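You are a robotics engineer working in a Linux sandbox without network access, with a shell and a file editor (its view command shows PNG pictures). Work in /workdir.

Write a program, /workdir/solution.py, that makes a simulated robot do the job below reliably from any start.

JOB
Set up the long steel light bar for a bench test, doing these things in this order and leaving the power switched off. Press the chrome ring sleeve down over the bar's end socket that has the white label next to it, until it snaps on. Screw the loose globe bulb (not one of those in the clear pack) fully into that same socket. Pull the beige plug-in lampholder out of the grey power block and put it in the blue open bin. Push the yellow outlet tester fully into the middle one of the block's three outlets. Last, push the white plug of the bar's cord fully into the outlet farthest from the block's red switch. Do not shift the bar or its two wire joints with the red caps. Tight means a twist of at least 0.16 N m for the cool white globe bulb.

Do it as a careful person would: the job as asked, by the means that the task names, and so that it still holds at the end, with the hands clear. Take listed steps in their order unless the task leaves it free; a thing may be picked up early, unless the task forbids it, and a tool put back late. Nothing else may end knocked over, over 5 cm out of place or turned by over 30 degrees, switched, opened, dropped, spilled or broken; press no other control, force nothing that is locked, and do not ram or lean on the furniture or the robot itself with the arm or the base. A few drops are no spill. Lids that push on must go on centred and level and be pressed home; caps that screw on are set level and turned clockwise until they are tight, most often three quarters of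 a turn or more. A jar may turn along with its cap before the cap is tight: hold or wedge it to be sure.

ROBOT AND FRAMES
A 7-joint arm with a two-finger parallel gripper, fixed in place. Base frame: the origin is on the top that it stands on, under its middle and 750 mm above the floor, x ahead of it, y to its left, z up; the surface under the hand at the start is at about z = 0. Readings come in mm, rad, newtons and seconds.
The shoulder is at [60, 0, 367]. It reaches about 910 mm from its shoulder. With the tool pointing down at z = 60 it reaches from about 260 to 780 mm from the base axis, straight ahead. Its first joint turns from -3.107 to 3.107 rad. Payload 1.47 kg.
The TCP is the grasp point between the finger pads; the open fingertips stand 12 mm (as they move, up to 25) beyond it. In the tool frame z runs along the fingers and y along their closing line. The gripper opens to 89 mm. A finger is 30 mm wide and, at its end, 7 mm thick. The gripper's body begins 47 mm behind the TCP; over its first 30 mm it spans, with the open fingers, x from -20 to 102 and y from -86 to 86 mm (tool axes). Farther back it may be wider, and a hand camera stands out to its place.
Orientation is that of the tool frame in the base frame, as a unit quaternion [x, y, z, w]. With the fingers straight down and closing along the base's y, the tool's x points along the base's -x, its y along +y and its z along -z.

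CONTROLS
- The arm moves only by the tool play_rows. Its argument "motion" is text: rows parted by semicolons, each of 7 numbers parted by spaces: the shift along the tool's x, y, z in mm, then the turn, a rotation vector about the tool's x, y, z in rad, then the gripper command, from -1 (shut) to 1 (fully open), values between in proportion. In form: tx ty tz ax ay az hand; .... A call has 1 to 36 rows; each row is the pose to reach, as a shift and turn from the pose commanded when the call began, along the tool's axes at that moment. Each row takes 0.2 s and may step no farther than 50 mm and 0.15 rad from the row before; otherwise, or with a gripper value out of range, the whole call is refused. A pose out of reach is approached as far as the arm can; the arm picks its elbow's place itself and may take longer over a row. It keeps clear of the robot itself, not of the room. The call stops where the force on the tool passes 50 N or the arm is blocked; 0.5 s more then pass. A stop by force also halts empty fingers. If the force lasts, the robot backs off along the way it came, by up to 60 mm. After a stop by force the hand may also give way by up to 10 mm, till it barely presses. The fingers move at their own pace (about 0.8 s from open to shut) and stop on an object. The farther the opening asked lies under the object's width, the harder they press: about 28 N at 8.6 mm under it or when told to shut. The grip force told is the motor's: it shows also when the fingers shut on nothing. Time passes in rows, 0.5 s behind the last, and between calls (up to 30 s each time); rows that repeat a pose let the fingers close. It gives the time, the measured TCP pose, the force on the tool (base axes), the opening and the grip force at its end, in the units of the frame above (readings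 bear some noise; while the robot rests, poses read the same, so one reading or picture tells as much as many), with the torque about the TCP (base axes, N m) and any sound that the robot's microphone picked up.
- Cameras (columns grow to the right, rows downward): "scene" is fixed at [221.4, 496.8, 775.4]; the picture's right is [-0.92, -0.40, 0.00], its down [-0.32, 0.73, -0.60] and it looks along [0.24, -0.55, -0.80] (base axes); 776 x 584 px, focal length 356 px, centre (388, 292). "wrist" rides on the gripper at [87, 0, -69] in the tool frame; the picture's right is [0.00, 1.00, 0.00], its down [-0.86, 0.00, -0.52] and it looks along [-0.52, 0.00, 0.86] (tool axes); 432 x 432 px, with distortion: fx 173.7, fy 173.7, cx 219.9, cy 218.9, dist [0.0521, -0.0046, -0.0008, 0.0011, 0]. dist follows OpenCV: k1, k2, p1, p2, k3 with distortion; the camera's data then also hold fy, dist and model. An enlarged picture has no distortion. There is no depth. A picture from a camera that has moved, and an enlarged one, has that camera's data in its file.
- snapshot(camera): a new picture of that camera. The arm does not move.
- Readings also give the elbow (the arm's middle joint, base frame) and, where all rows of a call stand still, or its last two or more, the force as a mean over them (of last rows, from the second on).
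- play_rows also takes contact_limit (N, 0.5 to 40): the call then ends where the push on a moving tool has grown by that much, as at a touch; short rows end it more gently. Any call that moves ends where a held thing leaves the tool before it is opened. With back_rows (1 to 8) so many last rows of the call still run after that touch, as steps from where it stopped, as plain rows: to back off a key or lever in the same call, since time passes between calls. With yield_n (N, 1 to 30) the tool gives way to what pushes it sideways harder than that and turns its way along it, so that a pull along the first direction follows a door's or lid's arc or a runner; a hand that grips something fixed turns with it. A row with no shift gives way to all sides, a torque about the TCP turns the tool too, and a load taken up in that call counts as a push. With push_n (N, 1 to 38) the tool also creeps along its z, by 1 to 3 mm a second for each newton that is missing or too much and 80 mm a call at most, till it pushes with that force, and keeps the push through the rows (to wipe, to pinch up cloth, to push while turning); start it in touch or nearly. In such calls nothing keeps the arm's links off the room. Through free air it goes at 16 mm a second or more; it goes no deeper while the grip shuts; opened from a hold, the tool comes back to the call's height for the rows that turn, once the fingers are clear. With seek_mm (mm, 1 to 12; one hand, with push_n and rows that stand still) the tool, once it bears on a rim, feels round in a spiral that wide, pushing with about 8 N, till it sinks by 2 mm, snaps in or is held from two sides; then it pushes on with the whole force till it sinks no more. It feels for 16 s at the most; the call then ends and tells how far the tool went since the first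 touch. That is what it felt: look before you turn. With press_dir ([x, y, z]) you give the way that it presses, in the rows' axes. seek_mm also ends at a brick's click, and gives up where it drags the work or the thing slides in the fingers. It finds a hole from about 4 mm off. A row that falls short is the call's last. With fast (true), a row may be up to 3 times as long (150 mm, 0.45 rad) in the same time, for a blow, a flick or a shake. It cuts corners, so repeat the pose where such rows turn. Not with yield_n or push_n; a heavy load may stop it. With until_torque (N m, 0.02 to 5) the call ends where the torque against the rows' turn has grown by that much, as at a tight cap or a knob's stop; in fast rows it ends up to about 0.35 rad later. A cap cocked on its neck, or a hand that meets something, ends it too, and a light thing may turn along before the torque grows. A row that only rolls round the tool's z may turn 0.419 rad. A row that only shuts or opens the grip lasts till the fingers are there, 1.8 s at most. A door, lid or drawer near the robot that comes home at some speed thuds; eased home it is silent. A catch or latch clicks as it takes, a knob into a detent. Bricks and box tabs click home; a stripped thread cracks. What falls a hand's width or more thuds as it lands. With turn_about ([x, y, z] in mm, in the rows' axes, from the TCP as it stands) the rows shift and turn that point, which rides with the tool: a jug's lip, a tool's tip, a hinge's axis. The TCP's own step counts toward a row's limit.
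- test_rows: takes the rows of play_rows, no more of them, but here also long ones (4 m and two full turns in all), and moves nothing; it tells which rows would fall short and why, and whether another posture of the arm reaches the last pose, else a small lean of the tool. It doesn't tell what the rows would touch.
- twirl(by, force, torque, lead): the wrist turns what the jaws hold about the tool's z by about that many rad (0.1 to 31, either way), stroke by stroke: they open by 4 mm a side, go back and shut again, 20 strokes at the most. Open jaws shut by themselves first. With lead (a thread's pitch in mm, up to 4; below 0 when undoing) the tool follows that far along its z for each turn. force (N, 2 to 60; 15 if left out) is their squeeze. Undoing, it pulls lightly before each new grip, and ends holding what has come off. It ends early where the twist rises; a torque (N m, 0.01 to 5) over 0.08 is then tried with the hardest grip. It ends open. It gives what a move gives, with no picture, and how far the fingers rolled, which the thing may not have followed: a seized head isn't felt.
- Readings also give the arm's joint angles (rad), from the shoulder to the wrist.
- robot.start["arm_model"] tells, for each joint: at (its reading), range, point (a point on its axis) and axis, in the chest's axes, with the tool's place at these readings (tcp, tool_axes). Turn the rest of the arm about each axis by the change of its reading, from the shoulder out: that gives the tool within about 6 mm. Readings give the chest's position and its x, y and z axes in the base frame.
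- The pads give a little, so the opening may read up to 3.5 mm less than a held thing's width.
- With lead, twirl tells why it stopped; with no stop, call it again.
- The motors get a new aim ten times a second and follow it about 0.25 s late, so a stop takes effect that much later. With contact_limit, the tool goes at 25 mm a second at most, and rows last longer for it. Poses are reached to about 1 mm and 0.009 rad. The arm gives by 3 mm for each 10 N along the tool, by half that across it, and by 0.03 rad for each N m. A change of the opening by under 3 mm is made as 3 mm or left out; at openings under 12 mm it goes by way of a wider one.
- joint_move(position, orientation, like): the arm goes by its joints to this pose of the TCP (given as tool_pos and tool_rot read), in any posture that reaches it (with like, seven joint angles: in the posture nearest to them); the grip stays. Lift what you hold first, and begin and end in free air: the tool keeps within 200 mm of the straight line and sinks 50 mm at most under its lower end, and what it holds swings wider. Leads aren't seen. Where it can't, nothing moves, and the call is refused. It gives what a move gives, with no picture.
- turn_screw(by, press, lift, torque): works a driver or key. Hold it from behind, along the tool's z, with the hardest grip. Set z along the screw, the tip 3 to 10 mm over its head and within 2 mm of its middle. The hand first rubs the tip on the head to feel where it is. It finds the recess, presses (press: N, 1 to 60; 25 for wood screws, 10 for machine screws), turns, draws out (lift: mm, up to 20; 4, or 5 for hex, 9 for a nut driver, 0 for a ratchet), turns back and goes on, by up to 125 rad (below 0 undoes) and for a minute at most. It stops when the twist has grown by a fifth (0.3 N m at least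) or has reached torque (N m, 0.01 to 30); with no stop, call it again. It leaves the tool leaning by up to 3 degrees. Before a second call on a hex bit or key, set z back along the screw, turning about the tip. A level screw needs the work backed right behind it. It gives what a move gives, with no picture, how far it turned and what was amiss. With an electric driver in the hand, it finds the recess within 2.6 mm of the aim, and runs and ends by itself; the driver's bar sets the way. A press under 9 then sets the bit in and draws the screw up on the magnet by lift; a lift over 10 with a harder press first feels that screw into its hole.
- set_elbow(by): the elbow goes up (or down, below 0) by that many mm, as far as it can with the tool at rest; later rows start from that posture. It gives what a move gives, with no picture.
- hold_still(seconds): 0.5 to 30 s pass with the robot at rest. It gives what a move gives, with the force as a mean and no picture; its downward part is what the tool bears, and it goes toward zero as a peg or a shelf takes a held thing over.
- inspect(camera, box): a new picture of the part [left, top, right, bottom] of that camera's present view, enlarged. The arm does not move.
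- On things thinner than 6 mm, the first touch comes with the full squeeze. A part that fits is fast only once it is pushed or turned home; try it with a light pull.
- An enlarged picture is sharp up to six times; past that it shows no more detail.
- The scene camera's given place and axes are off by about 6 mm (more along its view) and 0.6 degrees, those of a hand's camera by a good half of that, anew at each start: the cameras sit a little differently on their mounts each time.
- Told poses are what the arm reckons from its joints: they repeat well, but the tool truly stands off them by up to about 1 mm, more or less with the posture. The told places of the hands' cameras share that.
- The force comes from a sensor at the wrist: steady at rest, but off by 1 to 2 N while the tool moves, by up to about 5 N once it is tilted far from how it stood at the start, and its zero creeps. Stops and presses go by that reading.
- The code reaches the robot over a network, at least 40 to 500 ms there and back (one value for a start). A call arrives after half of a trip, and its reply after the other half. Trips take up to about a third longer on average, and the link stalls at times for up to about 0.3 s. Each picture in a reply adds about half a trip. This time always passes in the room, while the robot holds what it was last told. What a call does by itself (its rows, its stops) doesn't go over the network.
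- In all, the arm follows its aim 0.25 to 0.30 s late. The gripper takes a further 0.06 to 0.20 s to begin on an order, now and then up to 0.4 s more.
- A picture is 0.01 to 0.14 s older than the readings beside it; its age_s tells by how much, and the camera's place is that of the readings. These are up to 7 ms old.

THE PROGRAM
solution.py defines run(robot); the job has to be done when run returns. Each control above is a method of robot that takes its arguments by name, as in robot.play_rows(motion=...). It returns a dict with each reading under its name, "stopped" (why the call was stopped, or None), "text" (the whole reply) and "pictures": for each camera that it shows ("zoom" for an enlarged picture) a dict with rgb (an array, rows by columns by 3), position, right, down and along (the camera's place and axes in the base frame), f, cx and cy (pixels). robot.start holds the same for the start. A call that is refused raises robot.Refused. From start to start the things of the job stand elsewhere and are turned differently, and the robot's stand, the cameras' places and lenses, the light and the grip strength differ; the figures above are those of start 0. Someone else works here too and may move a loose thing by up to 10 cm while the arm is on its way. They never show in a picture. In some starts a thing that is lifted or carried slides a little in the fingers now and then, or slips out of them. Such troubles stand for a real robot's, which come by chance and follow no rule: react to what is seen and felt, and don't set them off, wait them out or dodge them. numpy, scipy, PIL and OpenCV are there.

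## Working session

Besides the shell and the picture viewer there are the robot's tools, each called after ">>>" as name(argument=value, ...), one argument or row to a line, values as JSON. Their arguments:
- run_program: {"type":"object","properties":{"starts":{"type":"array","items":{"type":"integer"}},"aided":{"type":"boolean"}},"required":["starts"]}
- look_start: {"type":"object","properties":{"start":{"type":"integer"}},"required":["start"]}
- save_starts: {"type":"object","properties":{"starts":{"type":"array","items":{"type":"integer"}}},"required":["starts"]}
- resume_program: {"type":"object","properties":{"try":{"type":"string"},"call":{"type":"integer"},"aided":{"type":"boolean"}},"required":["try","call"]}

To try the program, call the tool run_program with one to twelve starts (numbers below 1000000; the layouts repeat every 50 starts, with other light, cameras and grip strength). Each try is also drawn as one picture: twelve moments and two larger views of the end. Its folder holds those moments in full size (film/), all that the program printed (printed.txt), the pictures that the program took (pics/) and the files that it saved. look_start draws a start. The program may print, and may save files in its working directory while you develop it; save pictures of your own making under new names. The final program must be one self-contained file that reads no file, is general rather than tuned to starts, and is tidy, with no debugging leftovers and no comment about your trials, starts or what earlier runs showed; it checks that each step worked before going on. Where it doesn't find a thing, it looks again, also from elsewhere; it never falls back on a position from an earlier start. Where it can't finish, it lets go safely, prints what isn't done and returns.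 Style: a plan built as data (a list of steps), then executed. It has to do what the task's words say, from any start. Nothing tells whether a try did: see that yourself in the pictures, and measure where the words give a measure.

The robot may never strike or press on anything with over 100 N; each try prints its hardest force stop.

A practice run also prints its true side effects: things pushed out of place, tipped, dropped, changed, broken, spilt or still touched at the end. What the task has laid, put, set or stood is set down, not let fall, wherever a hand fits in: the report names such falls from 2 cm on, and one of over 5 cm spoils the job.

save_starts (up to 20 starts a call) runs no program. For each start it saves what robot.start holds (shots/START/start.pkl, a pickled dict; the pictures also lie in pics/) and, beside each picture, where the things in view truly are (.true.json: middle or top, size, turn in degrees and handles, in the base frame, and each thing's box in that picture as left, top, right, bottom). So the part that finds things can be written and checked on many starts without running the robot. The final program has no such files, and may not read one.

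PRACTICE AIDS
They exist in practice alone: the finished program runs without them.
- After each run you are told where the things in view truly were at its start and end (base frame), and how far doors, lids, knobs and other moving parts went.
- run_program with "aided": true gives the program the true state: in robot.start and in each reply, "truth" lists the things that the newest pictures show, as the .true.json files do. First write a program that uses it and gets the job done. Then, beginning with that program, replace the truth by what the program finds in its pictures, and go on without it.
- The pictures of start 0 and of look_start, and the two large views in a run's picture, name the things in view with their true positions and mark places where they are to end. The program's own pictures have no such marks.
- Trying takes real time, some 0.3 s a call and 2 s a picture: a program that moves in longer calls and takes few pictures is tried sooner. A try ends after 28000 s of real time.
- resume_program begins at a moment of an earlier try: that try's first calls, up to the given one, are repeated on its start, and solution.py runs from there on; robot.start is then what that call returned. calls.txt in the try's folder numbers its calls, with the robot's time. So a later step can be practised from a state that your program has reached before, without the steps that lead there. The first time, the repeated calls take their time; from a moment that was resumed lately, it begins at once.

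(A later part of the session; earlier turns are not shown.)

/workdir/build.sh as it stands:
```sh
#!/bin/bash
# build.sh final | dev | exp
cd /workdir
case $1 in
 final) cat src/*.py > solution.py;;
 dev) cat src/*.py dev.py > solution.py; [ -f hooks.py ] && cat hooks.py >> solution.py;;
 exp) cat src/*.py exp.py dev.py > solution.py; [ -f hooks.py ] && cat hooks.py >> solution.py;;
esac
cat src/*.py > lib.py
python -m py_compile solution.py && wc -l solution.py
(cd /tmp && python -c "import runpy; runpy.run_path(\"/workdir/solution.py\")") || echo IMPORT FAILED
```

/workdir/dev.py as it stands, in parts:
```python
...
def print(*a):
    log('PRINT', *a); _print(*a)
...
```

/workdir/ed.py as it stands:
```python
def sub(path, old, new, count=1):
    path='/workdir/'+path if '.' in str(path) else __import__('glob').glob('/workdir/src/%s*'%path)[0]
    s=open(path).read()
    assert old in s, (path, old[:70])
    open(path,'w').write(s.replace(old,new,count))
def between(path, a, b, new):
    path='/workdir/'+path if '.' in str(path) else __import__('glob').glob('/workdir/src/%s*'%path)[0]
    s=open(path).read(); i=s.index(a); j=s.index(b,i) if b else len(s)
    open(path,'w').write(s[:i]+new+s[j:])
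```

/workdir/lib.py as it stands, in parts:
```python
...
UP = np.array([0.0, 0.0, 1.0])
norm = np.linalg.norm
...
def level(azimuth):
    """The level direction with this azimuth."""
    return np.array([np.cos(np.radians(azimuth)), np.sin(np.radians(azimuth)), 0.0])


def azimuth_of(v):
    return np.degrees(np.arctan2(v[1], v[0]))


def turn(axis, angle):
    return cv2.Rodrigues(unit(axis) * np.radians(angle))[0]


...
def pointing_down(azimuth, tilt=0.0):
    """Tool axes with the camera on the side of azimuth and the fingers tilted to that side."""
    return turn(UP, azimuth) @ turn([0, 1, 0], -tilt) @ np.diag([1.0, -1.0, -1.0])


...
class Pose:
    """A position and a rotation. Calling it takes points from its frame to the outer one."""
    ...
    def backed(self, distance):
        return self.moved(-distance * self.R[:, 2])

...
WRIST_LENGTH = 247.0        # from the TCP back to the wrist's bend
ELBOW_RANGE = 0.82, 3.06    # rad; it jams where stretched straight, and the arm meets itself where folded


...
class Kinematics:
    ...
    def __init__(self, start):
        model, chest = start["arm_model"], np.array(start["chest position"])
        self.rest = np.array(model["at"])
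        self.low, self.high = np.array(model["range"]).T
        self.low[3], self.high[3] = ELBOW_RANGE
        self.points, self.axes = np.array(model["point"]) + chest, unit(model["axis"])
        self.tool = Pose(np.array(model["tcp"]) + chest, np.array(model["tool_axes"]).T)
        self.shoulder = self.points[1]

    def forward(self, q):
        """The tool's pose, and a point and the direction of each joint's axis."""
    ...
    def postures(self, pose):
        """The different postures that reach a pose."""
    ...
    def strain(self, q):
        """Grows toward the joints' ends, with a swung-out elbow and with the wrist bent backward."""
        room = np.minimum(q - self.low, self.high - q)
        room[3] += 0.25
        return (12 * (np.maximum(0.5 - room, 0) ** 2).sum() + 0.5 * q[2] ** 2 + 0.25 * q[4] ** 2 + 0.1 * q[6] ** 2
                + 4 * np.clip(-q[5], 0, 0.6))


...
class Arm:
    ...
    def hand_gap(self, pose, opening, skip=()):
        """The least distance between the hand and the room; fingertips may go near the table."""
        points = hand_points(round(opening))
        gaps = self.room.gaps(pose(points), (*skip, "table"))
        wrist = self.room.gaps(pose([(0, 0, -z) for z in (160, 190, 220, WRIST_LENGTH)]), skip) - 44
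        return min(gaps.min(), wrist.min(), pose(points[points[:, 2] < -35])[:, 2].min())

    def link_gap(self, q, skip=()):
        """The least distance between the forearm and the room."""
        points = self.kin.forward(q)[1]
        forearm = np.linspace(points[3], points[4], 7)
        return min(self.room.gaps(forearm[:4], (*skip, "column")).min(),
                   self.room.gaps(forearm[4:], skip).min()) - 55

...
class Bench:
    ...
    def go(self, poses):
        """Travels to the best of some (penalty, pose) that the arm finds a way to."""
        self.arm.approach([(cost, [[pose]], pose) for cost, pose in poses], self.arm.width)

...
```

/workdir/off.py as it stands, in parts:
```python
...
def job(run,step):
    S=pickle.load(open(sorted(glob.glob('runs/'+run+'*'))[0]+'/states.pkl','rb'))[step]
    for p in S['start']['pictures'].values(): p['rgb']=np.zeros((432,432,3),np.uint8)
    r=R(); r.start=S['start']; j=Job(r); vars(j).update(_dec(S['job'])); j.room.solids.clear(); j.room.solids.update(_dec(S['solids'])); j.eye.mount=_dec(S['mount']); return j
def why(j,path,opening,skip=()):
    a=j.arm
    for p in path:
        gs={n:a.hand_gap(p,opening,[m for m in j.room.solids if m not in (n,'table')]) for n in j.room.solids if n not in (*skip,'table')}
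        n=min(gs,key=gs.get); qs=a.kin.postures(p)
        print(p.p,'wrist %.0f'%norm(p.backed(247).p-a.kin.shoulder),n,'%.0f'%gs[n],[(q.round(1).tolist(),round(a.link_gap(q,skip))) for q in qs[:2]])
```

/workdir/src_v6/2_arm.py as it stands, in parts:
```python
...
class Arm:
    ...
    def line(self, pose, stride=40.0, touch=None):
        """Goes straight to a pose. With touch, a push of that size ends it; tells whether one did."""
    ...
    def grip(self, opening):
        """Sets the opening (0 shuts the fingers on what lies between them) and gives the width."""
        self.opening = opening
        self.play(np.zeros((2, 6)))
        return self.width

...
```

```bash
cd /workdir && cat > t60.py <<'E'
from off import *
j=job('103',4); a=j.arm; k=a.kin
print('shoulder',k.shoulder,'bar',j.bar.p,'range',np.array(a.robot.start['arm_model']['range'])[3])
for q4 in (2.9,2.95,3.0,3.03,3.06,3.1,3.2,3.3):
    q=np.array([0,0,0,q4,0,1,0]); T,P,A=k.forward(q); print(q4,'wrist dist %.0f'%norm(P[4]-P[1]), '%.0f'%norm(T.backed(247).p-k.shoulder))
for z in (44,70,100,120,145,180,220):
    for tilt in (0,10,20):
        out=[]
        for yaw in range(0,360,45):
            az=azimuth_of(j.bar.p-k.shoulder)
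            R=turn(np.cross(UP,level(az)),tilt)@pointing_down(yaw)
            p=Pose(np.r_[j.bar.p[:2],z],R); qs=k.postures(p)
            out.append('%s/%.0f'%('%.2f'%qs[0][3] if qs else '-',a.hand_gap(p,70,['socket','bar'])))
        print(z,tilt,'w%.0f'%norm(p.backed(247).p-k.shoulder),*out)
E
python t60.py; grep -h -oE 'q \[[^]]*\]' runs/09*/log.txt | tr -d 'q[],' | awk '{print $4}' | sort -n | tail -1; grep -h -E 'meets|itself|short' runs/0[5-9]*/log.txt | sed -E 's/.*(q \[[^]]*\])/\1/' | cut -c1-200 | head -12
```

```text
shoulder [ 60.   -0.1 367. ] bar [230.63 152.6   41.5 ] range [-0.05  3.16]
2.9 wrist dist 211 275
2.95 wrist dist 196 260
3.0 wrist dist 181 245
3.03 wrist dist 172 237
3.06 wrist dist 163 228
3.1 wrist dist 151 217
3.2 wrist dist 122 190
3.3 wrist dist 94 165
44 0 w241 2.99/47 3.02/35 3.02/18 2.60/15 2.86/9 3.02/15 2.85/18 2.98/35
44 10 w283 2.91/59 2.91/44 2.91/29 2.91/24 2.91/19 2.90/33 2.91/29 2.91/48
44 20 w326 2.76/63 2.76/49 2.76/41 2.76/33 2.76/30 2.76/49 2.76/41 2.76/50
70 0 w234 2.64/66 2.58/48 -/35 -/37 2.58/35 2.57/37 -/35 -/48
70 10 w277 2.93/75 2.93/49 2.93/43 2.93/44 2.93/45 2.41/49 2.93/43 2.93/50
70 20 w320 2.78/74 2.78/49 2.78/47 2.78/50 2.78/54 2.25/49 2.78/47 2.78/50
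100 0 w230 -/80 2.58/50 -/48 -/50 -/65 2.58/49 -/48 -/50
100 10 w273 2.94/77 2.94/49 2.94/47 2.94/50 2.94/75 2.42/49 2.94/47 2.94/50
100 20 w315 2.79/74 2.79/49 2.79/47 2.79/51 2.79/74 2.27/49 2.79/47 2.79/51
120 0 w229 -/80 2.58/52 -/49 -/52 -/75 -/49 -/49 -/52
120 10 w272 2.95/77 2.95/52 2.95/49 2.95/54 2.95/77 2.43/52 2.95/49 2.95/54
120 20 w314 2.79/74 2.79/52 2.79/51 2.79/55 2.79/74 2.28/52 2.79/51 2.79/55
145 0 w230 -/84 -/61 -/60 -/61 -/75 -/49 -/60 -/61
145 10 w273 2.94/81 2.94/60 2.94/60 2.94/63 2.94/81 2.94/60 2.94/60 2.94/63
145 20 w314 2.79/77 2.79/61 2.79/61 2.79/67 2.79/77 2.28/61 2.79/61 2.79/67
180 0 w237 -/101 -/82 -/82 -/79 -/75 -/49 -/82 -/79
180 10 w278 2.91/97 2.91/84 2.91/83 2.91/87 2.91/90 2.91/66 2.91/83 2.91/87
180 20 w317 2.76/94 2.76/86 2.76/86 2.76/93 2.76/94 -/85 2.76/86 2.76/93
220 0 w250 2.99/105 2.99/102 2.99/102 2.99/79 2.99/75 2.99/49 2.99/86 2.99/79
220 10 w288 2.85/116 2.85/117 2.85/113 2.85/92 2.85/90 2.85/66 2.85/101 2.85/92
220 20 w325 2.71/116 2.71/120 2.71/114 2.71/106 2.71/107 2.71/85 2.71/114 2.71/106
3.02
q [1.02, 1.55, 0.22, 0.37, -0.2, 0.96, -0.03] ['out of reach, approached as far as the arm can: row 2 (row 2: the arm is stretched; short by 4.0 mm and 0.087 rad)']
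PRINT While trying to bring the plug across the bar: the arm fell short of a pose.
q [1.02, 1.54, 0.21, 0.39, -0.18, 0.96, -0.03] ['out of reach, approached as far as the arm can: row 2 (row 2: the arm is stretched; short by 4.0 mm and 0.087 rad)']
PRINT While trying to bring the plug across the bar: the arm fell short of a pose.
q [1.03, 1.56, 0.16, 0.36, -0.13, 0.96, -0.05] ['out of reach, approached as far as the arm can: row 2 (row 2: the arm is stretched; short by 4.0 mm and 0.087 rad)']
PRINT While trying to bring the plug across the bar: the arm fell short of a pose.
q [1.03, 1.49, 0.14, 0.49, -0.17, 0.91, 0.0] ['out of reach, approached as far as the arm can: row 2 (row 2: the arm is stretched; short by 7.0 mm and 0.14 rad)']
PRINT While trying to bring the plug across the bar: the arm fell short of a pose.
q [1.05, 1.51, 0.08, 0.44, -0.09, 0.93, -0.02] ['out of reach, approached as far as the arm can: row 2 (row 2: the arm is stretched; short by 8.0 mm and 0.14 rad)']
PRINT While trying to bring the plug across the bar: the arm fell short of a pose.
q [-2.34, -0.45, 1.54, 2.29, 1.6, 0.08, 3.03] ['out of reach, approached as far as the arm can: row 6 (row 6: joint 7 at its end (1 is at the shoulder); short by 3.0 mm and 0.017 rad)']
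PRINT While trying to push the tester into the middle outlet: the arm fell short of a pose.
```

```bash
cd /workdir && sed -n 282,358p src/2_arm.py; python res.py 103 4 4; cat >> hooks.py <<'E'
def _exp(self):
    arm = self.arm; arm.kin.high[3] = 3.16; arm.grip(66)
    az = azimuth_of(self.bar.p - arm.kin.shoulder)
    for yaw in (0, 90, 180, 270):
        top = Pose(np.r_[self.bar.p[:2], 230], pointing_down(az + yaw))
        try:
            self.go([(0, top)])
        except Trouble as t:
            print(yaw, t); continue
        r = arm.robot.test_rows(motion='0 0 40 0 0 0 0.5; 0 0 80 0 0 0 0.5; 0 0 120 0 0 0 0.5; 0 0 160 0 0 0 0.5; -20 0 160 0 0 0 0.5')
        try:
            for z in (180, 130, 100, 75): arm.line(Pose(np.r_[self.bar.p[:2], z], top.R), stride=20)
            arm.line(top)
        except Trouble as t:
            print(yaw, t)
    for z in (130, 75):
        try: self.go([(0, Pose(np.r_[self.bar.p[:2], z], pointing_down(az)))])
        except Trouble as t: print(z, t)
_Job.press_sleeve = _exp
E
./build.sh dev
```

```text
    # Moving

    def approach(self, options, opening, skip=()):
        """Travels to the beginning of the best option that there is a way to, and gives its label."""
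        for _ in range(5):
            label, pose, posture = self.choose(options, opening, skip)
            try:
                self.travel(pose, posture)
                return label
            except OutOfReach:
                self.refused.append(posture)
        raise OutOfReach("there is no free way for the arm")

    def travel(self, pose, goal):
        """Goes through free air to a pose, in the given posture."""
        stops = self.route(goal)
        postures = [q for a, b in zip(stops, stops[1:])
                    for q in np.linspace(a, b, int(np.abs(b - a)[:6].max() / 0.6) + 2)[1:]]
        for q in postures:
            tool = pose if q is postures[-1] else self.kin.forward(q)[0]
            quaternion = Rotation.from_matrix(tool.R).as_quat()
            try:
                self.take(self.robot.joint_move(position=tool.p.tolist(), orientation=quaternion.tolist(),
                                                like=q.tolist()))
                self.aim = self.pose if self.reply["stopped"] else tool
            except self.robot.Refused as refusal:
                way = [self.pose, *curve(self.pose, [], tool)]
                if self.rate(way, self.width)[1] is None:
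                    raise OutOfReach(f"a move was refused: {refusal}") from None
                self.line(tool, stride=25)
            if self.reply["stopped"]:
                raise Trouble(f"a move was stopped: {self.reply['stopped']}")

    def play(self, rows, **options):
        """Plays rows of a shift and a turn along the tool's axes; tells whether they were stopped."""
        hand = np.clip(2 * self.opening / FULL_OPENING - 1, -1, 1)
        motion = "; ".join(" ".join(f"{value:.5f}" for value in (*row, hand)) for row in rows)
        reply = self.take(self.robot.play_rows(motion=motion, **options))
        end = self.aim @ Pose(rows[-1][:3], Rotation.from_rotvec(rows[-1][3:]).as_matrix())
        short = "out of reach" in reply["text"]
        self.aim = self.pose if reply["stopped"] or short or "push_n" in options else end
        if short and not reply["stopped"] and norm(self.pose.p - end.p) > 3:
            raise Trouble("the arm fell short of a pose")
        return bool(reply["stopped"])

    def line(self, pose, stride=40.0, touch=None):
        """Goes straight to a pose. With touch, a push of that size ends it; tells whether one did."""
        options = {"contact_limit": touch} if touch else {}
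        while True:
            end = np.r_[self.aim.local(pose.p), turn_vector(self.aim.R.T @ pose.R)]
            if norm(end[:3]) < 0.2 and norm(end[3:]) < 0.003:
                return False
            count = int(max(norm(end[:3]) / stride, norm(end[3:]) / min(0.13, stride / 150))) + 1
            stopped = self.play(np.linspace(np.zeros(6), end, count + 1)[1:37], **options)
            if stopped or count <= 36:
                return stopped

    def is_at(self, pose):
        return norm(self.pose.p - pose.p) < 1.2 and self.pose.angle_to(pose) < 0.8

    def settle(self, pose):
        """In free air, brings the tool exactly to a pose close by."""
        for _ in range(4):
            if not self.is_at(self.aim):
                self.aim = self.pose
            if self.line(pose, stride=3, touch=5):
                raise BadHold("the hand met something")
            if self.is_at(pose):
                return

    def grip(self, opening):
        """Sets the opening (0 shuts the fingers on what lies between them) and gives the width."""
        self.opening = opening
        self.play(np.zeros((2, 6)))
        return self.width

    def nudge(self, shift, **options):
runs/103_start38 call 55
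2164 solution.py
```

>>> resume_program(
  try="103_start38",
  call=55,
  aided=true,
)

```text
start 38: the program ran to its end; ended at 112 s after 11 calls; force stops 0; side effects: none; picture: runs/104_start38/film.png
truly, at the start (base frame, mm): fourth lampholder middle [229.0, 153.0, 17.0], turned to 0.0 degrees (shut -2.0, open 2.0); plug-in lampholder middle [190.0, -345.0, 53.0], turned -90.0 degrees; parts bin top [396.0, -335.0, 4.0], turned 1.0 degrees; outlet tester middle [278.0, -141.0, 14.0], turned -107.0 degrees; middle bench outlet middle [190.0, -295.0, 31.0], turned -90.0 degrees; extension cord plug middle [21.0, 270.0, 8.0], turned -91.0 degrees; left bench outlet middle [190.0, -245.0, 31.0], turned -90.0 degrees; parts bin middle [396.0, -335.0, 38.0], turned 1.0 degrees; parts dish middle [540.0, -255.0, 21.0], turned -90.0 degrees; voltage pen button middle [288.0, -314.0, 20.0], slid to -0.0 (shut 0.0, open 2.0); battery cap middle [274.0, -227.0, 10.0], turned 99.0 degrees; cool white globe bulb middle [390.0, 0.0, 50.0], turned -90.0 degrees; voltage pen middle [285.0, -300.0, 9.0], turned 99.0 degrees
truly, at the end (base frame, mm): fourth lampholder middle [229.0, 153.0, 17.0], turned to 0.0 degrees (shut -2.0, open 2.0); outlet tester middle [278.0, -141.0, 14.0], turned -107.0 degrees; middle bench outlet middle [190.0, -295.0, 31.0], turned -90.0 degrees; extension cord plug middle [21.0, 270.0, 8.0], turned -91.0 degrees; left bench outlet middle [190.0, -245.0, 31.0], turned -90.0 degrees; mounting crossbar middle [325.0, 159.0, 1.0], turned -111.0 degrees; extension cord middle [119.0, 202.0, 5.0]; split cord end middle [138.0, 238.0, 2.0], turned -90.0 degrees; third lampholder middle [214.0, 297.0, 17.0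], turned to 0.0 degrees (shut -2.0, open 2.0); black lead middle [201.0, 312.0, 34.0]; white lead middle [194.0, 316.0, 30.0]; neutral cord tail middle [131.0, 285.0, 3.0]; live cord tail middle [147.0, 301.0, 3.0]; chrome socket sleeve middle [398.0, 227.0, 11.0], turned -90.0 degrees; cool white globe bulb middle [390.0, 0.0, 50.0], turned -90.0 degrees; vanity light bar middle [207.0, 369.0, 10.0], turned -84.0 degrees
truly, parts that move: fourth lampholder turns from -2 (shut) to 2 (open) degrees: 0 at the start, 0 to 0 on the way, 0 at the end; voltage pen button slides from 0 (shut) to 2 (open) mm: -0 at the start, -0 to -0 on the way, -0 at the end; power block switch turns from -12 (shut) to 12 (open) degrees: -12 at the start, -12 to -12 on the way, -12 at the end; third lampholder turns from -2 (shut) to 2 (open) degrees: 0 at the start, 0 to 0 on the way, 0 at the end; desk lamp shade turns from 0 (shut) to 30 (open) degrees: -0 at the start, -0 to -0 on the way, -0 at the end; desk lamp button slides from 0 (shut) to 4 (open) mm: -0 at the start, -0 to -0 on the way, -0 at the end
0 there is no way to reach it
90 there is no way to reach it
270 there is no way to reach it
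130 there is no way to reach it
The job is done.
```

```bash
cd /workdir && d=$(ls -d runs/* | tail -1); sed -E 's/ M \[[^]]*\]//; s/ w [0-9.]+//; s/play_ _exp>//; s/_exp>go>approach>//' $d/log.txt | grep -vE '^(time|tool_|contact|moment|gripper|finger|joint a|elbow|chest|truth|stops so)' | cut -c1-260 | head -70
```

```text
STEP 4 press the sleeve onto the labelled socket after call 55
#56 grip t92 [387.7  -1.  161.9] F [-0.3 -0.6 -0.1] q [0.04, -0.22, -0.05, 2.91, -0.04, 0.26, 0.02] 
PRINT 0 there is no way to reach it
PRINT 90 there is no way to reach it
#57 joint travel t95 [326.7  99.2 252. ] F [-0.7 -0.4 -0.5] q [0.3, -0.66, 0.06, 2.86, 0.06, 0.84, 1.52] 
#58 joint travel t98 [230.3 152.8 229.7] F [-0.3 -0.3 -0.3] q [0.48, -0.82, 0.29, 2.97, 0.25, 0.98, 2.95] 
#59 test_rows every row is in reach
#60 line t100 [230.7 152.9 180.1] F [-1.1 -0.1 -0.2] q [0.34, -0.68, 0.52, 3.04, 0.46, 0.78, 2.83] 
#61 line t101 [230.6 152.9 129.8] F [-0.4 -0.4 -0.1] q [0.32, -0.4, 0.59, 3.07, 0.51, 0.46, 2.82] 
#62 line t102 [231.1 153.   99.8] F [-0.5 -0.4 -0.1] q [0.25, -0.18, 0.65, 3.07, 0.46, 0.24, 2.85] 
#63 line t104 [231.2 152.5  75. ] F [-0.4 -0.2  0. ] q [0.48, 0.01, 0.26, 3.07, 0.07, 0.06, 3.08] 
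#64 line t106 [233.4 151.7 230.6] F [-0.6  0.  -0.1] q [0.4, -0.82, 0.35, 2.96, 0.32, 1.0, 2.87] 
PRINT 270 there is no way to reach it
PRINT 130 there is no way to reach it
#65 joint travel t109 [250.6 161.2 153.6] F [-0.6 -0.5 -0.4] q [0.57, -0.41, 0.17, 3.02, 0.15, 0.53, 1.44] 
#66 joint travel t112 [230.4 152.3  75.2] F [-0.6 -0.3  0. ] q [0.73, 0.01, 0.01, 3.08, 0.04, 0.05, -0.04] 
PRINT The job is done.
CPU 0.21830896
```

```bash
cd /workdir && python - <<'E'
from ed import *
sub(2,'''ELBOW_RANGE = 0.82, 3.06    # rad; it jams where stretched straight, and the arm meets itself where folded
''','''ELBOW_STRETCHED = 0.82      # rad; it jams where it is straighter
ELBOW_FOLDED = 3.03         # rad; beyond this the arm comes close to itself
''')
sub(2,'''        self.low[3], self.high[3] = ELBOW_RANGE
''','''        self.low[3] = ELBOW_STRETCHED
''')
sub(2,'''        """Grows toward the joints' ends, with a swung-out elbow and with the wrist bent backward."""
        room = np.minimum(q - self.low, self.high - q)
        room[3] += 0.25
''','''        """Grows toward the joints' ends, with a swung-out or folded elbow and with the wrist bent backward."""
        room = np.minimum(q - self.low, self.high - q)
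        room[3] = min(q[3] - ELBOW_STRETCHED, ELBOW_FOLDED - q[3]) + 0.27
''')
sub(2,'''                + 4 * np.clip(-q[5], 0, 0.6))''','''                + 4 * np.clip(-q[5], 0, 0.6) + 3 * (q[3] > ELBOW_FOLDED))''')
E
./build.sh dev; python t60.py | tail -21 | grep -E '^[0-9]+ 0 '; cat > t61.py <<'E'
from off import *
j=job('103',4); a=j.arm; k=a.kin
az=azimuth_of(j.bar.p-k.shoulder)
for z in (230,130):
    p=Pose(np.r_[j.bar.p[:2],z],pointing_down(az)); why(j,[p],66)
    for q in k.postures(p): print(q, {n:round(float(a.link_gap(q,[m for m in j.room.solids if m not in(n,'table','stand')]))) for n in j.room.solids if n!='column'})
E
python t61.py; head -30 fake.py
```

```text
2165 solution.py
44 0 w241 3.03/47 3.03/35 3.03/18 3.03/15 2.86/9 3.02/15 3.03/18 3.03/35
70 0 w234 3.07/66 3.07/48 3.07/35 3.07/37 3.07/35 3.06/37 3.07/35 3.07/48
100 0 w230 3.09/80 3.09/50 3.09/48 3.09/50 3.09/65 3.09/49 3.09/48 3.09/50
120 0 w229 3.09/80 3.09/52 3.09/49 3.09/52 3.09/75 3.09/49 3.09/49 3.09/52
145 0 w230 3.09/84 3.09/61 3.09/60 3.09/61 3.09/75 3.08/49 3.09/60 3.09/61
180 0 w237 3.06/101 3.06/82 3.06/82 3.06/79 3.06/75 3.05/49 3.06/82 3.06/79
220 0 w250 2.99/105 2.99/102 2.99/102 2.99/79 2.99/75 2.99/49 2.99/86 2.99/79
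[230.63 152.6  230.  ] wrist 254 column 103 [([0.7, -0.8, -0.0, 3.0, -0.0, 1.0, -0.0], -18)]
[ 0.73 -0.79 -0.    2.98 -0.    0.96 -0.  ] {'table': 324, 'stand': 324, 'left post': 152, 'right post': -18, 'shelf': 324, 'wall': 324, 'brackets': 324, 'cabinet': 324, 'mirror': 296, 'lamp': 285, 'dish': 324, 'dish, across': 324, 'dish, between': 324, 'pen': 324, 'screwdriver': 324, 'block': 324, 'lampholder': 324, 'bar': 324, 'socket': 324, 'other sockets': 324, 'bin': 324, 'tester': 324, 'bulb': 324}
[230.63 152.6  130.  ] wrist 229 stand 57 [([0.7, -0.4, -0.0, 3.1, -0.0, 0.4, -0.0], -14)]
[ 0.73 -0.37 -0.    3.09 -0.    0.41 -0.  ] {'table': 224, 'stand': 224, 'left post': 152, 'right post': 96, 'shelf': 224, 'wall': 224, 'brackets': 224, 'cabinet': 224, 'mirror': 224, 'lamp': 224, 'dish': 224, 'dish, across': 224, 'dish, between': 224, 'pen': 224, 'screwdriver': 224, 'block': 224, 'lampholder': 224, 'bar': 224, 'socket': 224, 'other sockets': 224, 'bin': 224, 'tester': 224, 'bulb': 224}
# dry run of the planning with a kinematic robot and perfect sight
import sys,time,traceback,lib
from lay import *
from lib import *
class Fake:
    class Refused(Exception): pass
    def __init__(s,start):
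        s.start=start; s.kin=Kinematics(start); s.q=np.array(start['joint angles']); s.pose=s.kin.forward(s.q)[0]; s.w=88.9; s.n=0; s.job=None; s.top=0
    def reply(s,stopped=None,text=''):
        s.n+=1
        if s.job and s.job.load is PLUG: s.top=max(s.top,s.pose.p[2])
        return {'tool_pos':s.pose.p.copy(),'tool_rot':Rotation.from_matrix(s.pose.R).as_quat(),'joint angles':s.q.copy(),'gripper_width':s.w,'contact_force':np.zeros(3),'moment':np.zeros(3),'text':text,'stopped':stopped,'finger_force':0}
    def joint_move(s,position,orientation,like):
        s.pose=Pose(position,Rotation.from_quat(orientation).as_matrix()); s.q=np.array(like); return s.reply()
    def play_rows(s,motion,**o):
        base=s.job.arm.aim
        for row in motion.split(';'):
            r=np.array(row.split(),float); p=base@Pose(r[:3],Rotation.from_rotvec(r[3:6]).as_matrix())
            q=s.kin.solve(p,s.q)
            if q is None: return s.reply(text='out of reach')
            s.q,s.pose=q,p
        w=(r[6]+1)/2*88.9; j=s.job
        s.w=max(w,j.hold.width) if j.hold and w<j.hold.width and (j.load or j.closing) else w
        return s.reply()
class Dry(Job):
    closing=False
    def __init__(s,robot):
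        super().__init__(robot); robot.job=s; s.true={}; s.picks=0
    def find(s,thing,near):
        p=s.true[thing.name]; s.look_at(p.p,130+1.5*thing.radius,slant=0); s.note(thing,p); return p
```

```bash
cd /workdir; ls; wc -l src/*; cat src/2_arm*
```

```text
__pycache__
base.py
bp.py
build.sh
carryhook.py
dev.py
dv.py
e1.py
ed.py
exp.py
exp_collect.py
fake.py
fake2.py
held.py
held2.py
hm.py
hooks.py
hooks_drop.py
kin.py
lay.py
lg.sh
lg2.sh
lib.py
log.txt
mk.sh
mont.py
mounts.pkl
off.py
om.py
pics
plan.py
pm.py
pt.py
pt2.py
pt3.py
res.py
resc.py
runs
sh.sh
shots
show.py
sm.sh
solution.py
sp.py
src
src_v1
src_v2
src_v3
src_v4
src_v5
src_v6
start0
t1.py
t10.py
t11.py
t12.py
t13.py
t14.py
t15.py
t16.py
t2.py
t20.py
t21.py
t22.py
t3.py
t30.py
t31.py
t32.py
t33.py
t34.py
t35.py
t36.py
t37.py
t38.py
t39.py
t4.py
t40.py
t41.py
t42.py
t43.py
t5.py
t50.py
t51.py
t52.py
t53.py
t54.py
t55.py
t56.py
t57.py
t58.py
t59.py
t6.py
t60.py
t61.py
t7.py
t8.py
t9.py
tab.py
tab2.py
tab3.py
tidyhook.py
tophook.py
tophook2.py
v
vis.py
  126 src/1_geometry.py
  391 src/2_arm.py
  314 src/3_eye.py
  150 src/4_things.py
  358 src/5_bench.py
  687 src/6_job.py
 2026 total


# ---------------------------------------------------------------- the arm and the room

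FULL_OPENING = 88.9
WRIST_LENGTH = 247.0        # from the TCP back to the wrist's bend
ELBOW_STRETCHED = 0.82      # rad; it jams where it is straighter
ELBOW_FOLDED = 3.03         # rad; beyond this the arm comes close to itself


def tip_length(width):
    """How far the fingertips stand beyond the TCP at this opening."""
    return np.sqrt(55 ** 2 - (width / 2 - 9) ** 2) - 30


@lru_cache(maxsize=None)
def hand_points(opening):
    """Points along the edges of the fingers, their links, the gripper's body and the camera, in the tool frame."""
    half, tip, knuckle = opening / 2, tip_length(opening), (52 + 0.39 * opening, -42 - 0.3 * opening)
    edges = [[(x, half + 7, tip), (x, half + 13, tip - 10), (x, half + 13, tip - 43)] for x in (-16, 0, 16)]
    edges += [[(x, half + 13, tip - 43), (x, *knuckle), (x, 50, -90)] for x in (-7, 7)]
    edges += [[(-33, 45, -150), (-20, 50, -48), (30, 50, -48), (37, 45, -150)], [(0, 50, -48), (0, 52, -170)],
              [(-20, 15, -48), (-57, 18, -83), (-57, 18, -120)],
              [(30, 15, -48), (80, 21, -76), (98, 21, -65), (110, 21, -87), (90, 21, -101), (37, 15, -128)]]
    points = np.vstack([np.linspace(a, b, int(norm(np.subtract(b, a)) / 25) + 2)
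                        for edge in edges for a, b in zip(edge, edge[1:])])
    return np.unique(np.vstack([points, points * (1, -1, 1)]), axis=0)


class Kinematics:
    """Joint angles to tool pose and back."""

    def __init__(self, start):
        model, chest = start["arm_model"], np.array(start["chest position"])
        self.rest = np.array(model["at"])
        self.low, self.high = np.array(model["range"]).T
        self.low[3] = ELBOW_STRETCHED
        self.points, self.axes = np.array(model["point"]) + chest, unit(model["axis"])
        self.tool = Pose(np.array(model["tcp"]) + chest, np.array(model["tool_axes"]).T)
        self.shoulder = self.points[1]

    def forward(self, q):
        """The tool's pose, and a point and the direction of each joint's axis."""
        turns = Rotation.from_rotvec(self.axes * (q - self.rest)[:, None]).as_matrix()
        R, t = np.eye(3), np.zeros(3)
        points, axes = np.empty((2, 7, 3))
        for i in range(7):
            points[i], axes[i] = R @ self.points[i] + t, R @ self.axes[i]
            R = R @ turns[i]
            t = points[i] - R @ self.points[i]
        return Pose(t, R) @ self.tool, points, axes

    def solve(self, pose, q):
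        """The posture near q that reaches the pose with the elbow up, or None."""
        for attempt in range(45):
            tool, points, axes = self.forward(q)
            miss = np.r_[(pose.p - tool.p) / 300, cv2.Rodrigues(pose.R @ tool.R.T)[0].ravel()]
            jacobian = np.vstack([np.cross(axes, tool.p - points).T / 300, axes.T])
            inverse = np.linalg.solve(jacobian @ jacobian.T + 1e-3 * np.eye(6), jacobian).T
            step = inverse @ miss
            if attempt < 25:
                ease = np.clip(q, self.low + 0.3, self.high - 0.3) - q
                ease[2] -= 0.5 * q[2]
                step += 0.8 * (ease - inverse @ jacobian @ ease)
            size = np.abs(step).max()
            if size < 0.01 and np.abs(miss).max() < 0.002:
                return q
            q = np.clip(q + step * min(1, 0.5 / max(size, 1e-9)), self.low + 0.03, self.high - 0.03)
        return None

    def place(self, q, point):
        """The posture near q, with the wrist as it is, that brings the TCP to a point."""
        q = q.copy()
        for _ in range(8):
            tool, points, axes = self.forward(q)
            jacobian = np.cross(axes, tool.p - points).T[:, :4] / 300
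            step = jacobian.T @ np.linalg.solve(jacobian @ jacobian.T + 0.01 * np.eye(3), (point - tool.p) / 300)
            q[:4] += np.clip(step, -0.3, 0.3)
            q = np.clip(q, self.low + 0.05, self.high - 0.05)
        return q

    def postures(self, pose):
        """The different postures that reach a pose."""
        wrist = pose.backed(WRIST_LENGTH).p - self.shoulder
        found = []
        if norm(wrist) > 780:
            return found
        for twist, bend in (0, 1.2), (1.3, 1.0), (-1.3, 1.0), (0, -0.6):
            seed = np.array([np.arctan2(wrist[1], wrist[0]), 0, 0, 2.1, twist, bend, 0])
            x = self.forward(seed)[0].R.T @ pose.R[:, 0]
            roll = np.arctan2(x[1], x[0])
            for seed[6] in [roll] if abs(roll) < 2.2 else [2.6, -2.6]:
                q = self.solve(pose, seed.copy())
                if q is not None and all(np.abs(q - other).max() > 0.3 for other in found):
                    found.append(q)
        return found

    def strain(self, q):
        """Grows toward the joints' ends, with a swung-out or folded elbow and with the wrist bent backward."""
        room = np.minimum(q - self.low, self.high - q)
        room[3] = min(q[3] - ELBOW_STRETCHED, ELBOW_FOLDED - q[3]) + 0.27
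        return (12 * (np.maximum(0.5 - room, 0) ** 2).sum() + 0.5 * q[2] ** 2 + 0.25 * q[4] ** 2 + 0.1 * q[6] ** 2
                + 4 * np.clip(-q[5], 0, 0.6) + 3 * (q[3] > ELBOW_FOLDED))


class Room:
    """What the arm has to keep clear of, as named boxes with rounded edges."""

    def __init__(self):
        self.solids = {}
        self.put("table", Pose(), (-2000, -2000, -100), (2000, 2000, 0))

    def put(self, name, pose, low, high, rounding=0.0):
        self.solids[name] = pose, np.array(low, float), np.array(high, float), rounding

    def remove(self, name):
        self.solids.pop(name, None)

    def gap_to(self, name, points):
        """Each point's distance from one solid."""
        return self.gaps(points, skip=set(self.solids) - {name})

    def gaps(self, points, skip=()):
        """Each point's distance from the nearest solid."""
        poses, low, high, rounding = zip(*(solid for name, solid in self.solids.items() if name not in skip))
        local = (np.atleast_2d(points) - np.array([[pose.p] for pose in poses])) @ np.array([pose.R for pose in poses])
        beyond = np.maximum(np.array(low)[:, None] - local, local - np.array(high)[:, None])
        gaps = norm(np.maximum(beyond, 0), axis=2) + np.minimum(beyond.max(axis=2), 0)
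        return (gaps - np.array(rounding)[:, None]).min(axis=0).reshape(np.shape(points)[:-1])


class Arm:
    """Plans and makes the moves, and keeps the newest readings."""

    def __init__(self, robot):
        self.robot, self.kin, self.room = robot, Kinematics(robot.start), Room()
        self.sounds, self.refused = "", []
        self.take(robot.start)
        self.aim = self.pose    # the pose last commanded
        self.opening = self.width if self.reply["finger_force"] < 5 else 0.0
        self.room.put("column", Pose(self.kin.shoulder), (0, 0, -400), (0, 0, 30), 70)
        self.room.put("stand", Pose(), (-145, -218, 0), (135, 218, 100))
        for side, y in ("left", 170), ("right", -170):
            self.room.put(f"{side} post", Pose((-105, y, 0)), (0, 0, 0), (0, 0, 950), 30)

    def take(self, reply):
        self.reply = reply
        self.pose = Pose(reply["tool_pos"], Rotation.from_quat(reply["tool_rot"]).as_matrix())
        self.q, self.width = np.array(reply["joint angles"]), reply["gripper_width"]
        self.force, self.moment = np.array(reply["contact_force"]), np.array(reply["moment"])
        self.sounds += "".join(line for line in reply["text"].splitlines() if line.startswith("heard"))
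        return reply

    # Planning

    def hand_gap(self, pose, opening, skip=()):
        """The least distance between the hand and the room; fingertips may go near the table."""
        points = hand_points(round(opening))
        gaps = self.room.gaps(pose(points), (*skip, "table"))
        wrist = self.room.gaps(pose([(0, 0, -z) for z in (160, 190, 220, WRIST_LENGTH)]), skip) - 44
        return min(gaps.min(), wrist.min(), pose(points[points[:, 2] < -35])[:, 2].min())

    def link_gap(self, q, skip=()):
        """The least distance between the forearm and the room."""
        points = self.kin.forward(q)[1]
        forearm = np.linspace(points[3], points[4], 7)
        return min(self.room.gaps(forearm[:4], (*skip, "column")).min(),
                   self.room.gaps(forearm[4:], skip).min()) - 55

    def rate(self, path, opening, skip=()):
        """The cost and the first posture of the best way to follow these poses in one go."""
        best = np.inf, None
        gap = min(self.hand_gap(pose, opening, skip) for pose in path if pose is not self.pose)
        if gap < 3:
            return best
        for first in [self.q] if path[0] is self.pose else self.kin.postures(path[0]):
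            if any(np.abs(first - q).max() < 0.15 for q in self.refused):
                continue
            q, worst, least = first, 0.0, gap
            for pose in path:
                before, q = q, self.kin.solve(pose, q)
                if q is None or np.abs(q - before).max() > 1.7:
                    break
                worst, least = max(worst, self.kin.strain(q)), min(least, self.link_gap(q, skip) + 3)
            else:
                cost = worst + max(0.0, 20 - least) / 10 + 0.02 * ((first - self.q) ** 2).sum()
                if least >= 3 and cost < best[0]:
                    best = cost, first
        return best

    def choose(self, options, opening, skip=(), good=0.5):
        """Picks among (penalty, paths, label); gives the label, its very first pose and the posture there.

        Every path of an option has to be within reach. A cost within `good` of
        the best that could still come ends the search.
        """
        best = np.inf, None
        for penalty, paths, label in sorted(options, key=lambda option: option[0]):
            if penalty + good >= best[0]:
                break
            total, postures = penalty, []
            for path in paths:
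                cost, q = self.rate(path, opening, skip)
                total += cost / len(paths)
                postures.append(q)
                if total >= best[0]:
                    break
            else:
                best = total, label, paths[0][0], postures[0]
        if best[1] is None:
            raise OutOfReach("there is no way to reach it")
        return best[1:]

    def leant(self, tips, R, axis=None, wanted=0):
        """The tool with its fingertips at a point, leant about an axis as wanted, or as the arm's reach calls for."""
        axis = np.cross(UP, tips - self.kin.shoulder) if axis is None else axis
        for lean in sorted(range(-60, 61, 3), key=lambda lean: abs(lean - wanted)):
            tool = Pose(tips, turn(axis, lean) @ R).backed(tip_length(18)).raised(15 * abs(level(lean)[1]))
            if 290 < norm(tool.backed(WRIST_LENGTH).p - self.kin.shoulder) < 680:
                break
        return tool

    def travel_gap(self, q):
        tool = self.kin.forward(q)[0]
        load = self.room.gaps(tool([(0, 0, 30)]))[0] - 35
        return min(self.hand_gap(tool, self.width), self.link_gap(q), load)

    def is_free(self, stops):
        """Whether the joints can go straight from each of these postures to the next."""
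        way = np.vstack([np.linspace(a, b, int(np.abs(b - a).max() / 0.1) + 3)[1:] for a, b in zip(stops, stops[1:])])
        ends = [(q, self.travel_gap(q) - 4) for q in (stops[0], stops[-1])]
        return all(self.travel_gap(q) >= min(25, *(gap + 15 * np.abs(q - end).max() for end, gap in ends))
                   for q in way[:-1])

    def detours(self, a, b):
        """Lists of postures by which the arm might go from a to b, the plainest first."""
        def shifted(q, height, inward=0):
            tool = self.kin.forward(q)[0]
            found = self.kin.solve(tool.moved(height * UP - inward * level(azimuth_of(tool.p))), q)
            return q - (0, height / 400, 0, 0, 0, 0, 0) if found is None else found

        def arched(height):
            start, end = (self.kin.forward(q)[0].p for q in (a, b))
            return [self.kin.place(a + share * (b - a),
                                   start + share * (end - start) + height * np.sqrt(np.sin(np.pi * share)) * UP)
                    for share in np.linspace(0, 1, 7)[1:-1]]

        def tucked(q):
            return np.array([q[0], -0.45, 0, 2.6, 0, 1.0, q[6]])

        def swung(q, to):
            return np.r_[to[0], q[1:]]

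        middle = (a + b) / 2
        if self.opening == 0 and np.abs(b - a)[:6].max() > 0.6:     # what is carried stays low and on course
            yield from map(arched, (0, 30, 60, 100, 140))
        yield []
        for height in 50, 110, 180:
            yield [shifted(middle, height)]
            yield [shifted(a, height), shifted(b, height)]
            yield arched(height)
        yield [shifted(a, -70, 130)]
        yield [tucked(middle)]
        yield [swung(a, b)]
        yield [swung(b, a)]
        yield [shifted(a, 110), tucked(middle), shifted(b, 110)]
        yield [shifted(a, 110), tucked(a), tucked(b), shifted(b, 110)]
        scatter, limits = np.random.default_rng(0).normal, (self.kin.low + 0.1, self.kin.high - 0.1)
        for height in 60, 120:
            above = shifted(a, height), shifted(b, height)
            for spread in np.linspace(0.2, 0.6, 40):
                yield [above[0], np.clip(scatter((middle + tucked(middle)) / 2, 0.4), *limits), above[1]]
                yield [np.clip(scatter(q, spread), *limits) for q in (a, b)]

    def route(self, goal):
        """Postures that lead to the goal through free air."""
        for between in self.detours(self.q, goal):
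            stops = [self.q, *between, goal]
            if self.is_free(stops):
                return stops
        raise OutOfReach("there is no free way for the arm")

    # Moving

    def approach(self, options, opening, skip=()):
        """Travels to the beginning of the best option that there is a way to, and gives its label."""
        for _ in range(5):
            label, pose, posture = self.choose(options, opening, skip)
            try:
                self.travel(pose, posture)
                return label
            except OutOfReach:
                self.refused.append(posture)
        raise OutOfReach("there is no free way for the arm")

    def travel(self, pose, goal):
        """Goes through free air to a pose, in the given posture."""
        stops = self.route(goal)
        postures = [q for a, b in zip(stops, stops[1:])
                    for q in np.linspace(a, b, int(np.abs(b - a)[:6].max() / 0.6) + 2)[1:]]
        for q in postures:
            tool = pose if q is postures[-1] else self.kin.forward(q)[0]
            quaternion = Rotation.from_matrix(tool.R).as_quat()
            try:
                self.take(self.robot.joint_move(position=tool.p.tolist(), orientation=quaternion.tolist(),
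                                                like=q.tolist()))
                self.aim = self.pose if self.reply["stopped"] else tool
            except self.robot.Refused as refusal:
                way = [self.pose, *curve(self.pose, [], tool)]
                if self.rate(way, self.width)[1] is None:
                    raise OutOfReach(f"a move was refused: {refusal}") from None
                self.line(tool, stride=25)
            if self.reply["stopped"]:
                raise Trouble(f"a move was stopped: {self.reply['stopped']}")

    def play(self, rows, **options):
        """Plays rows of a shift and a turn along the tool's axes; tells whether they were stopped."""
        hand = np.clip(2 * self.opening / FULL_OPENING - 1, -1, 1)
        motion = "; ".join(" ".join(f"{value:.5f}" for value in (*row, hand)) for row in rows)
        reply = self.take(self.robot.play_rows(motion=motion, **options))
        end = self.aim @ Pose(rows[-1][:3], Rotation.from_rotvec(rows[-1][3:]).as_matrix())
        short = "out of reach" in reply["text"]
        self.aim = self.pose if reply["stopped"] or short or "push_n" in options else end
        if short and not reply["stopped"] and norm(self.pose.p - end.p) > 3:
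            raise Trouble("the arm fell short of a pose")
        return bool(reply["stopped"])

    def line(self, pose, stride=40.0, touch=None):
        """Goes straight to a pose. With touch, a push of that size ends it; tells whether one did."""
        options = {"contact_limit": touch} if touch else {}
        while True:
            end = np.r_[self.aim.local(pose.p), turn_vector(self.aim.R.T @ pose.R)]
            if norm(end[:3]) < 0.2 and norm(end[3:]) < 0.003:
                return False
            count = int(max(norm(end[:3]) / stride, norm(end[3:]) / min(0.13, stride / 150))) + 1
            stopped = self.play(np.linspace(np.zeros(6), end, count + 1)[1:37], **options)
            if stopped or count <= 36:
                return stopped

    def is_at(self, pose):
        return norm(self.pose.p - pose.p) < 1.2 and self.pose.angle_to(pose) < 0.8

    def settle(self, pose):
        """In free air, brings the tool exactly to a pose close by."""
        for _ in range(4):
            if not self.is_at(self.aim):
                self.aim = self.pose
            if self.line(pose, stride=3, touch=5):
                raise BadHold("the hand met something")
            if self.is_at(pose):
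                return

    def grip(self, opening):
        """Sets the opening (0 shuts the fingers on what lies between them) and gives the width."""
        self.opening = opening
        self.play(np.zeros((2, 6)))
        return self.width

    def nudge(self, shift, **options):
        """One row that shifts the tool's aim; tells whether it was stopped."""
        return self.play([np.r_[shift @ self.aim.R, 0, 0, 0]], **options)

    def press(self, most):
        """Pushes straight down, ever harder, till the force is `most`.

        The arm bends aside under the load, so its aim is led the other way. It also
        gives way to any push from the side, which would wedge a plug in its outlet.
        """
        idle = self.force
        for _ in range(60):
            load, bend = self.force - idle, self.aim.p - self.pose.p
            step = np.clip((most - load[2]) / 4, 1.0, 1.5)
            aside = 0.4 * load + step * bend / max(-bend[2], 3)
            if load[2] >= most or self.nudge(np.r_[np.clip(aside[:2], -2, 2), -step]):
                return

    def wiggle(self):
        """Leads the tool round a small spiral and back, which frees a plug that has wedged under a push."""
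        shifts = [radius * level(45 * i) for i, radius in enumerate(np.r_[np.linspace(0.5, 2, 24), 1, 0])]
        self.play([np.r_[shift @ self.aim.R, 0, 0, 0] for shift in shifts])

    def add_load(self, share):
        """Changes the present push by a share of itself."""
        self.nudge(share * (self.aim.p - self.pose.p))

    def listen(self):
        self.sounds = ""

    def heard(self, sound):
        """Whether this sound has come since the last listen()."""
        return sound in self.sounds
```

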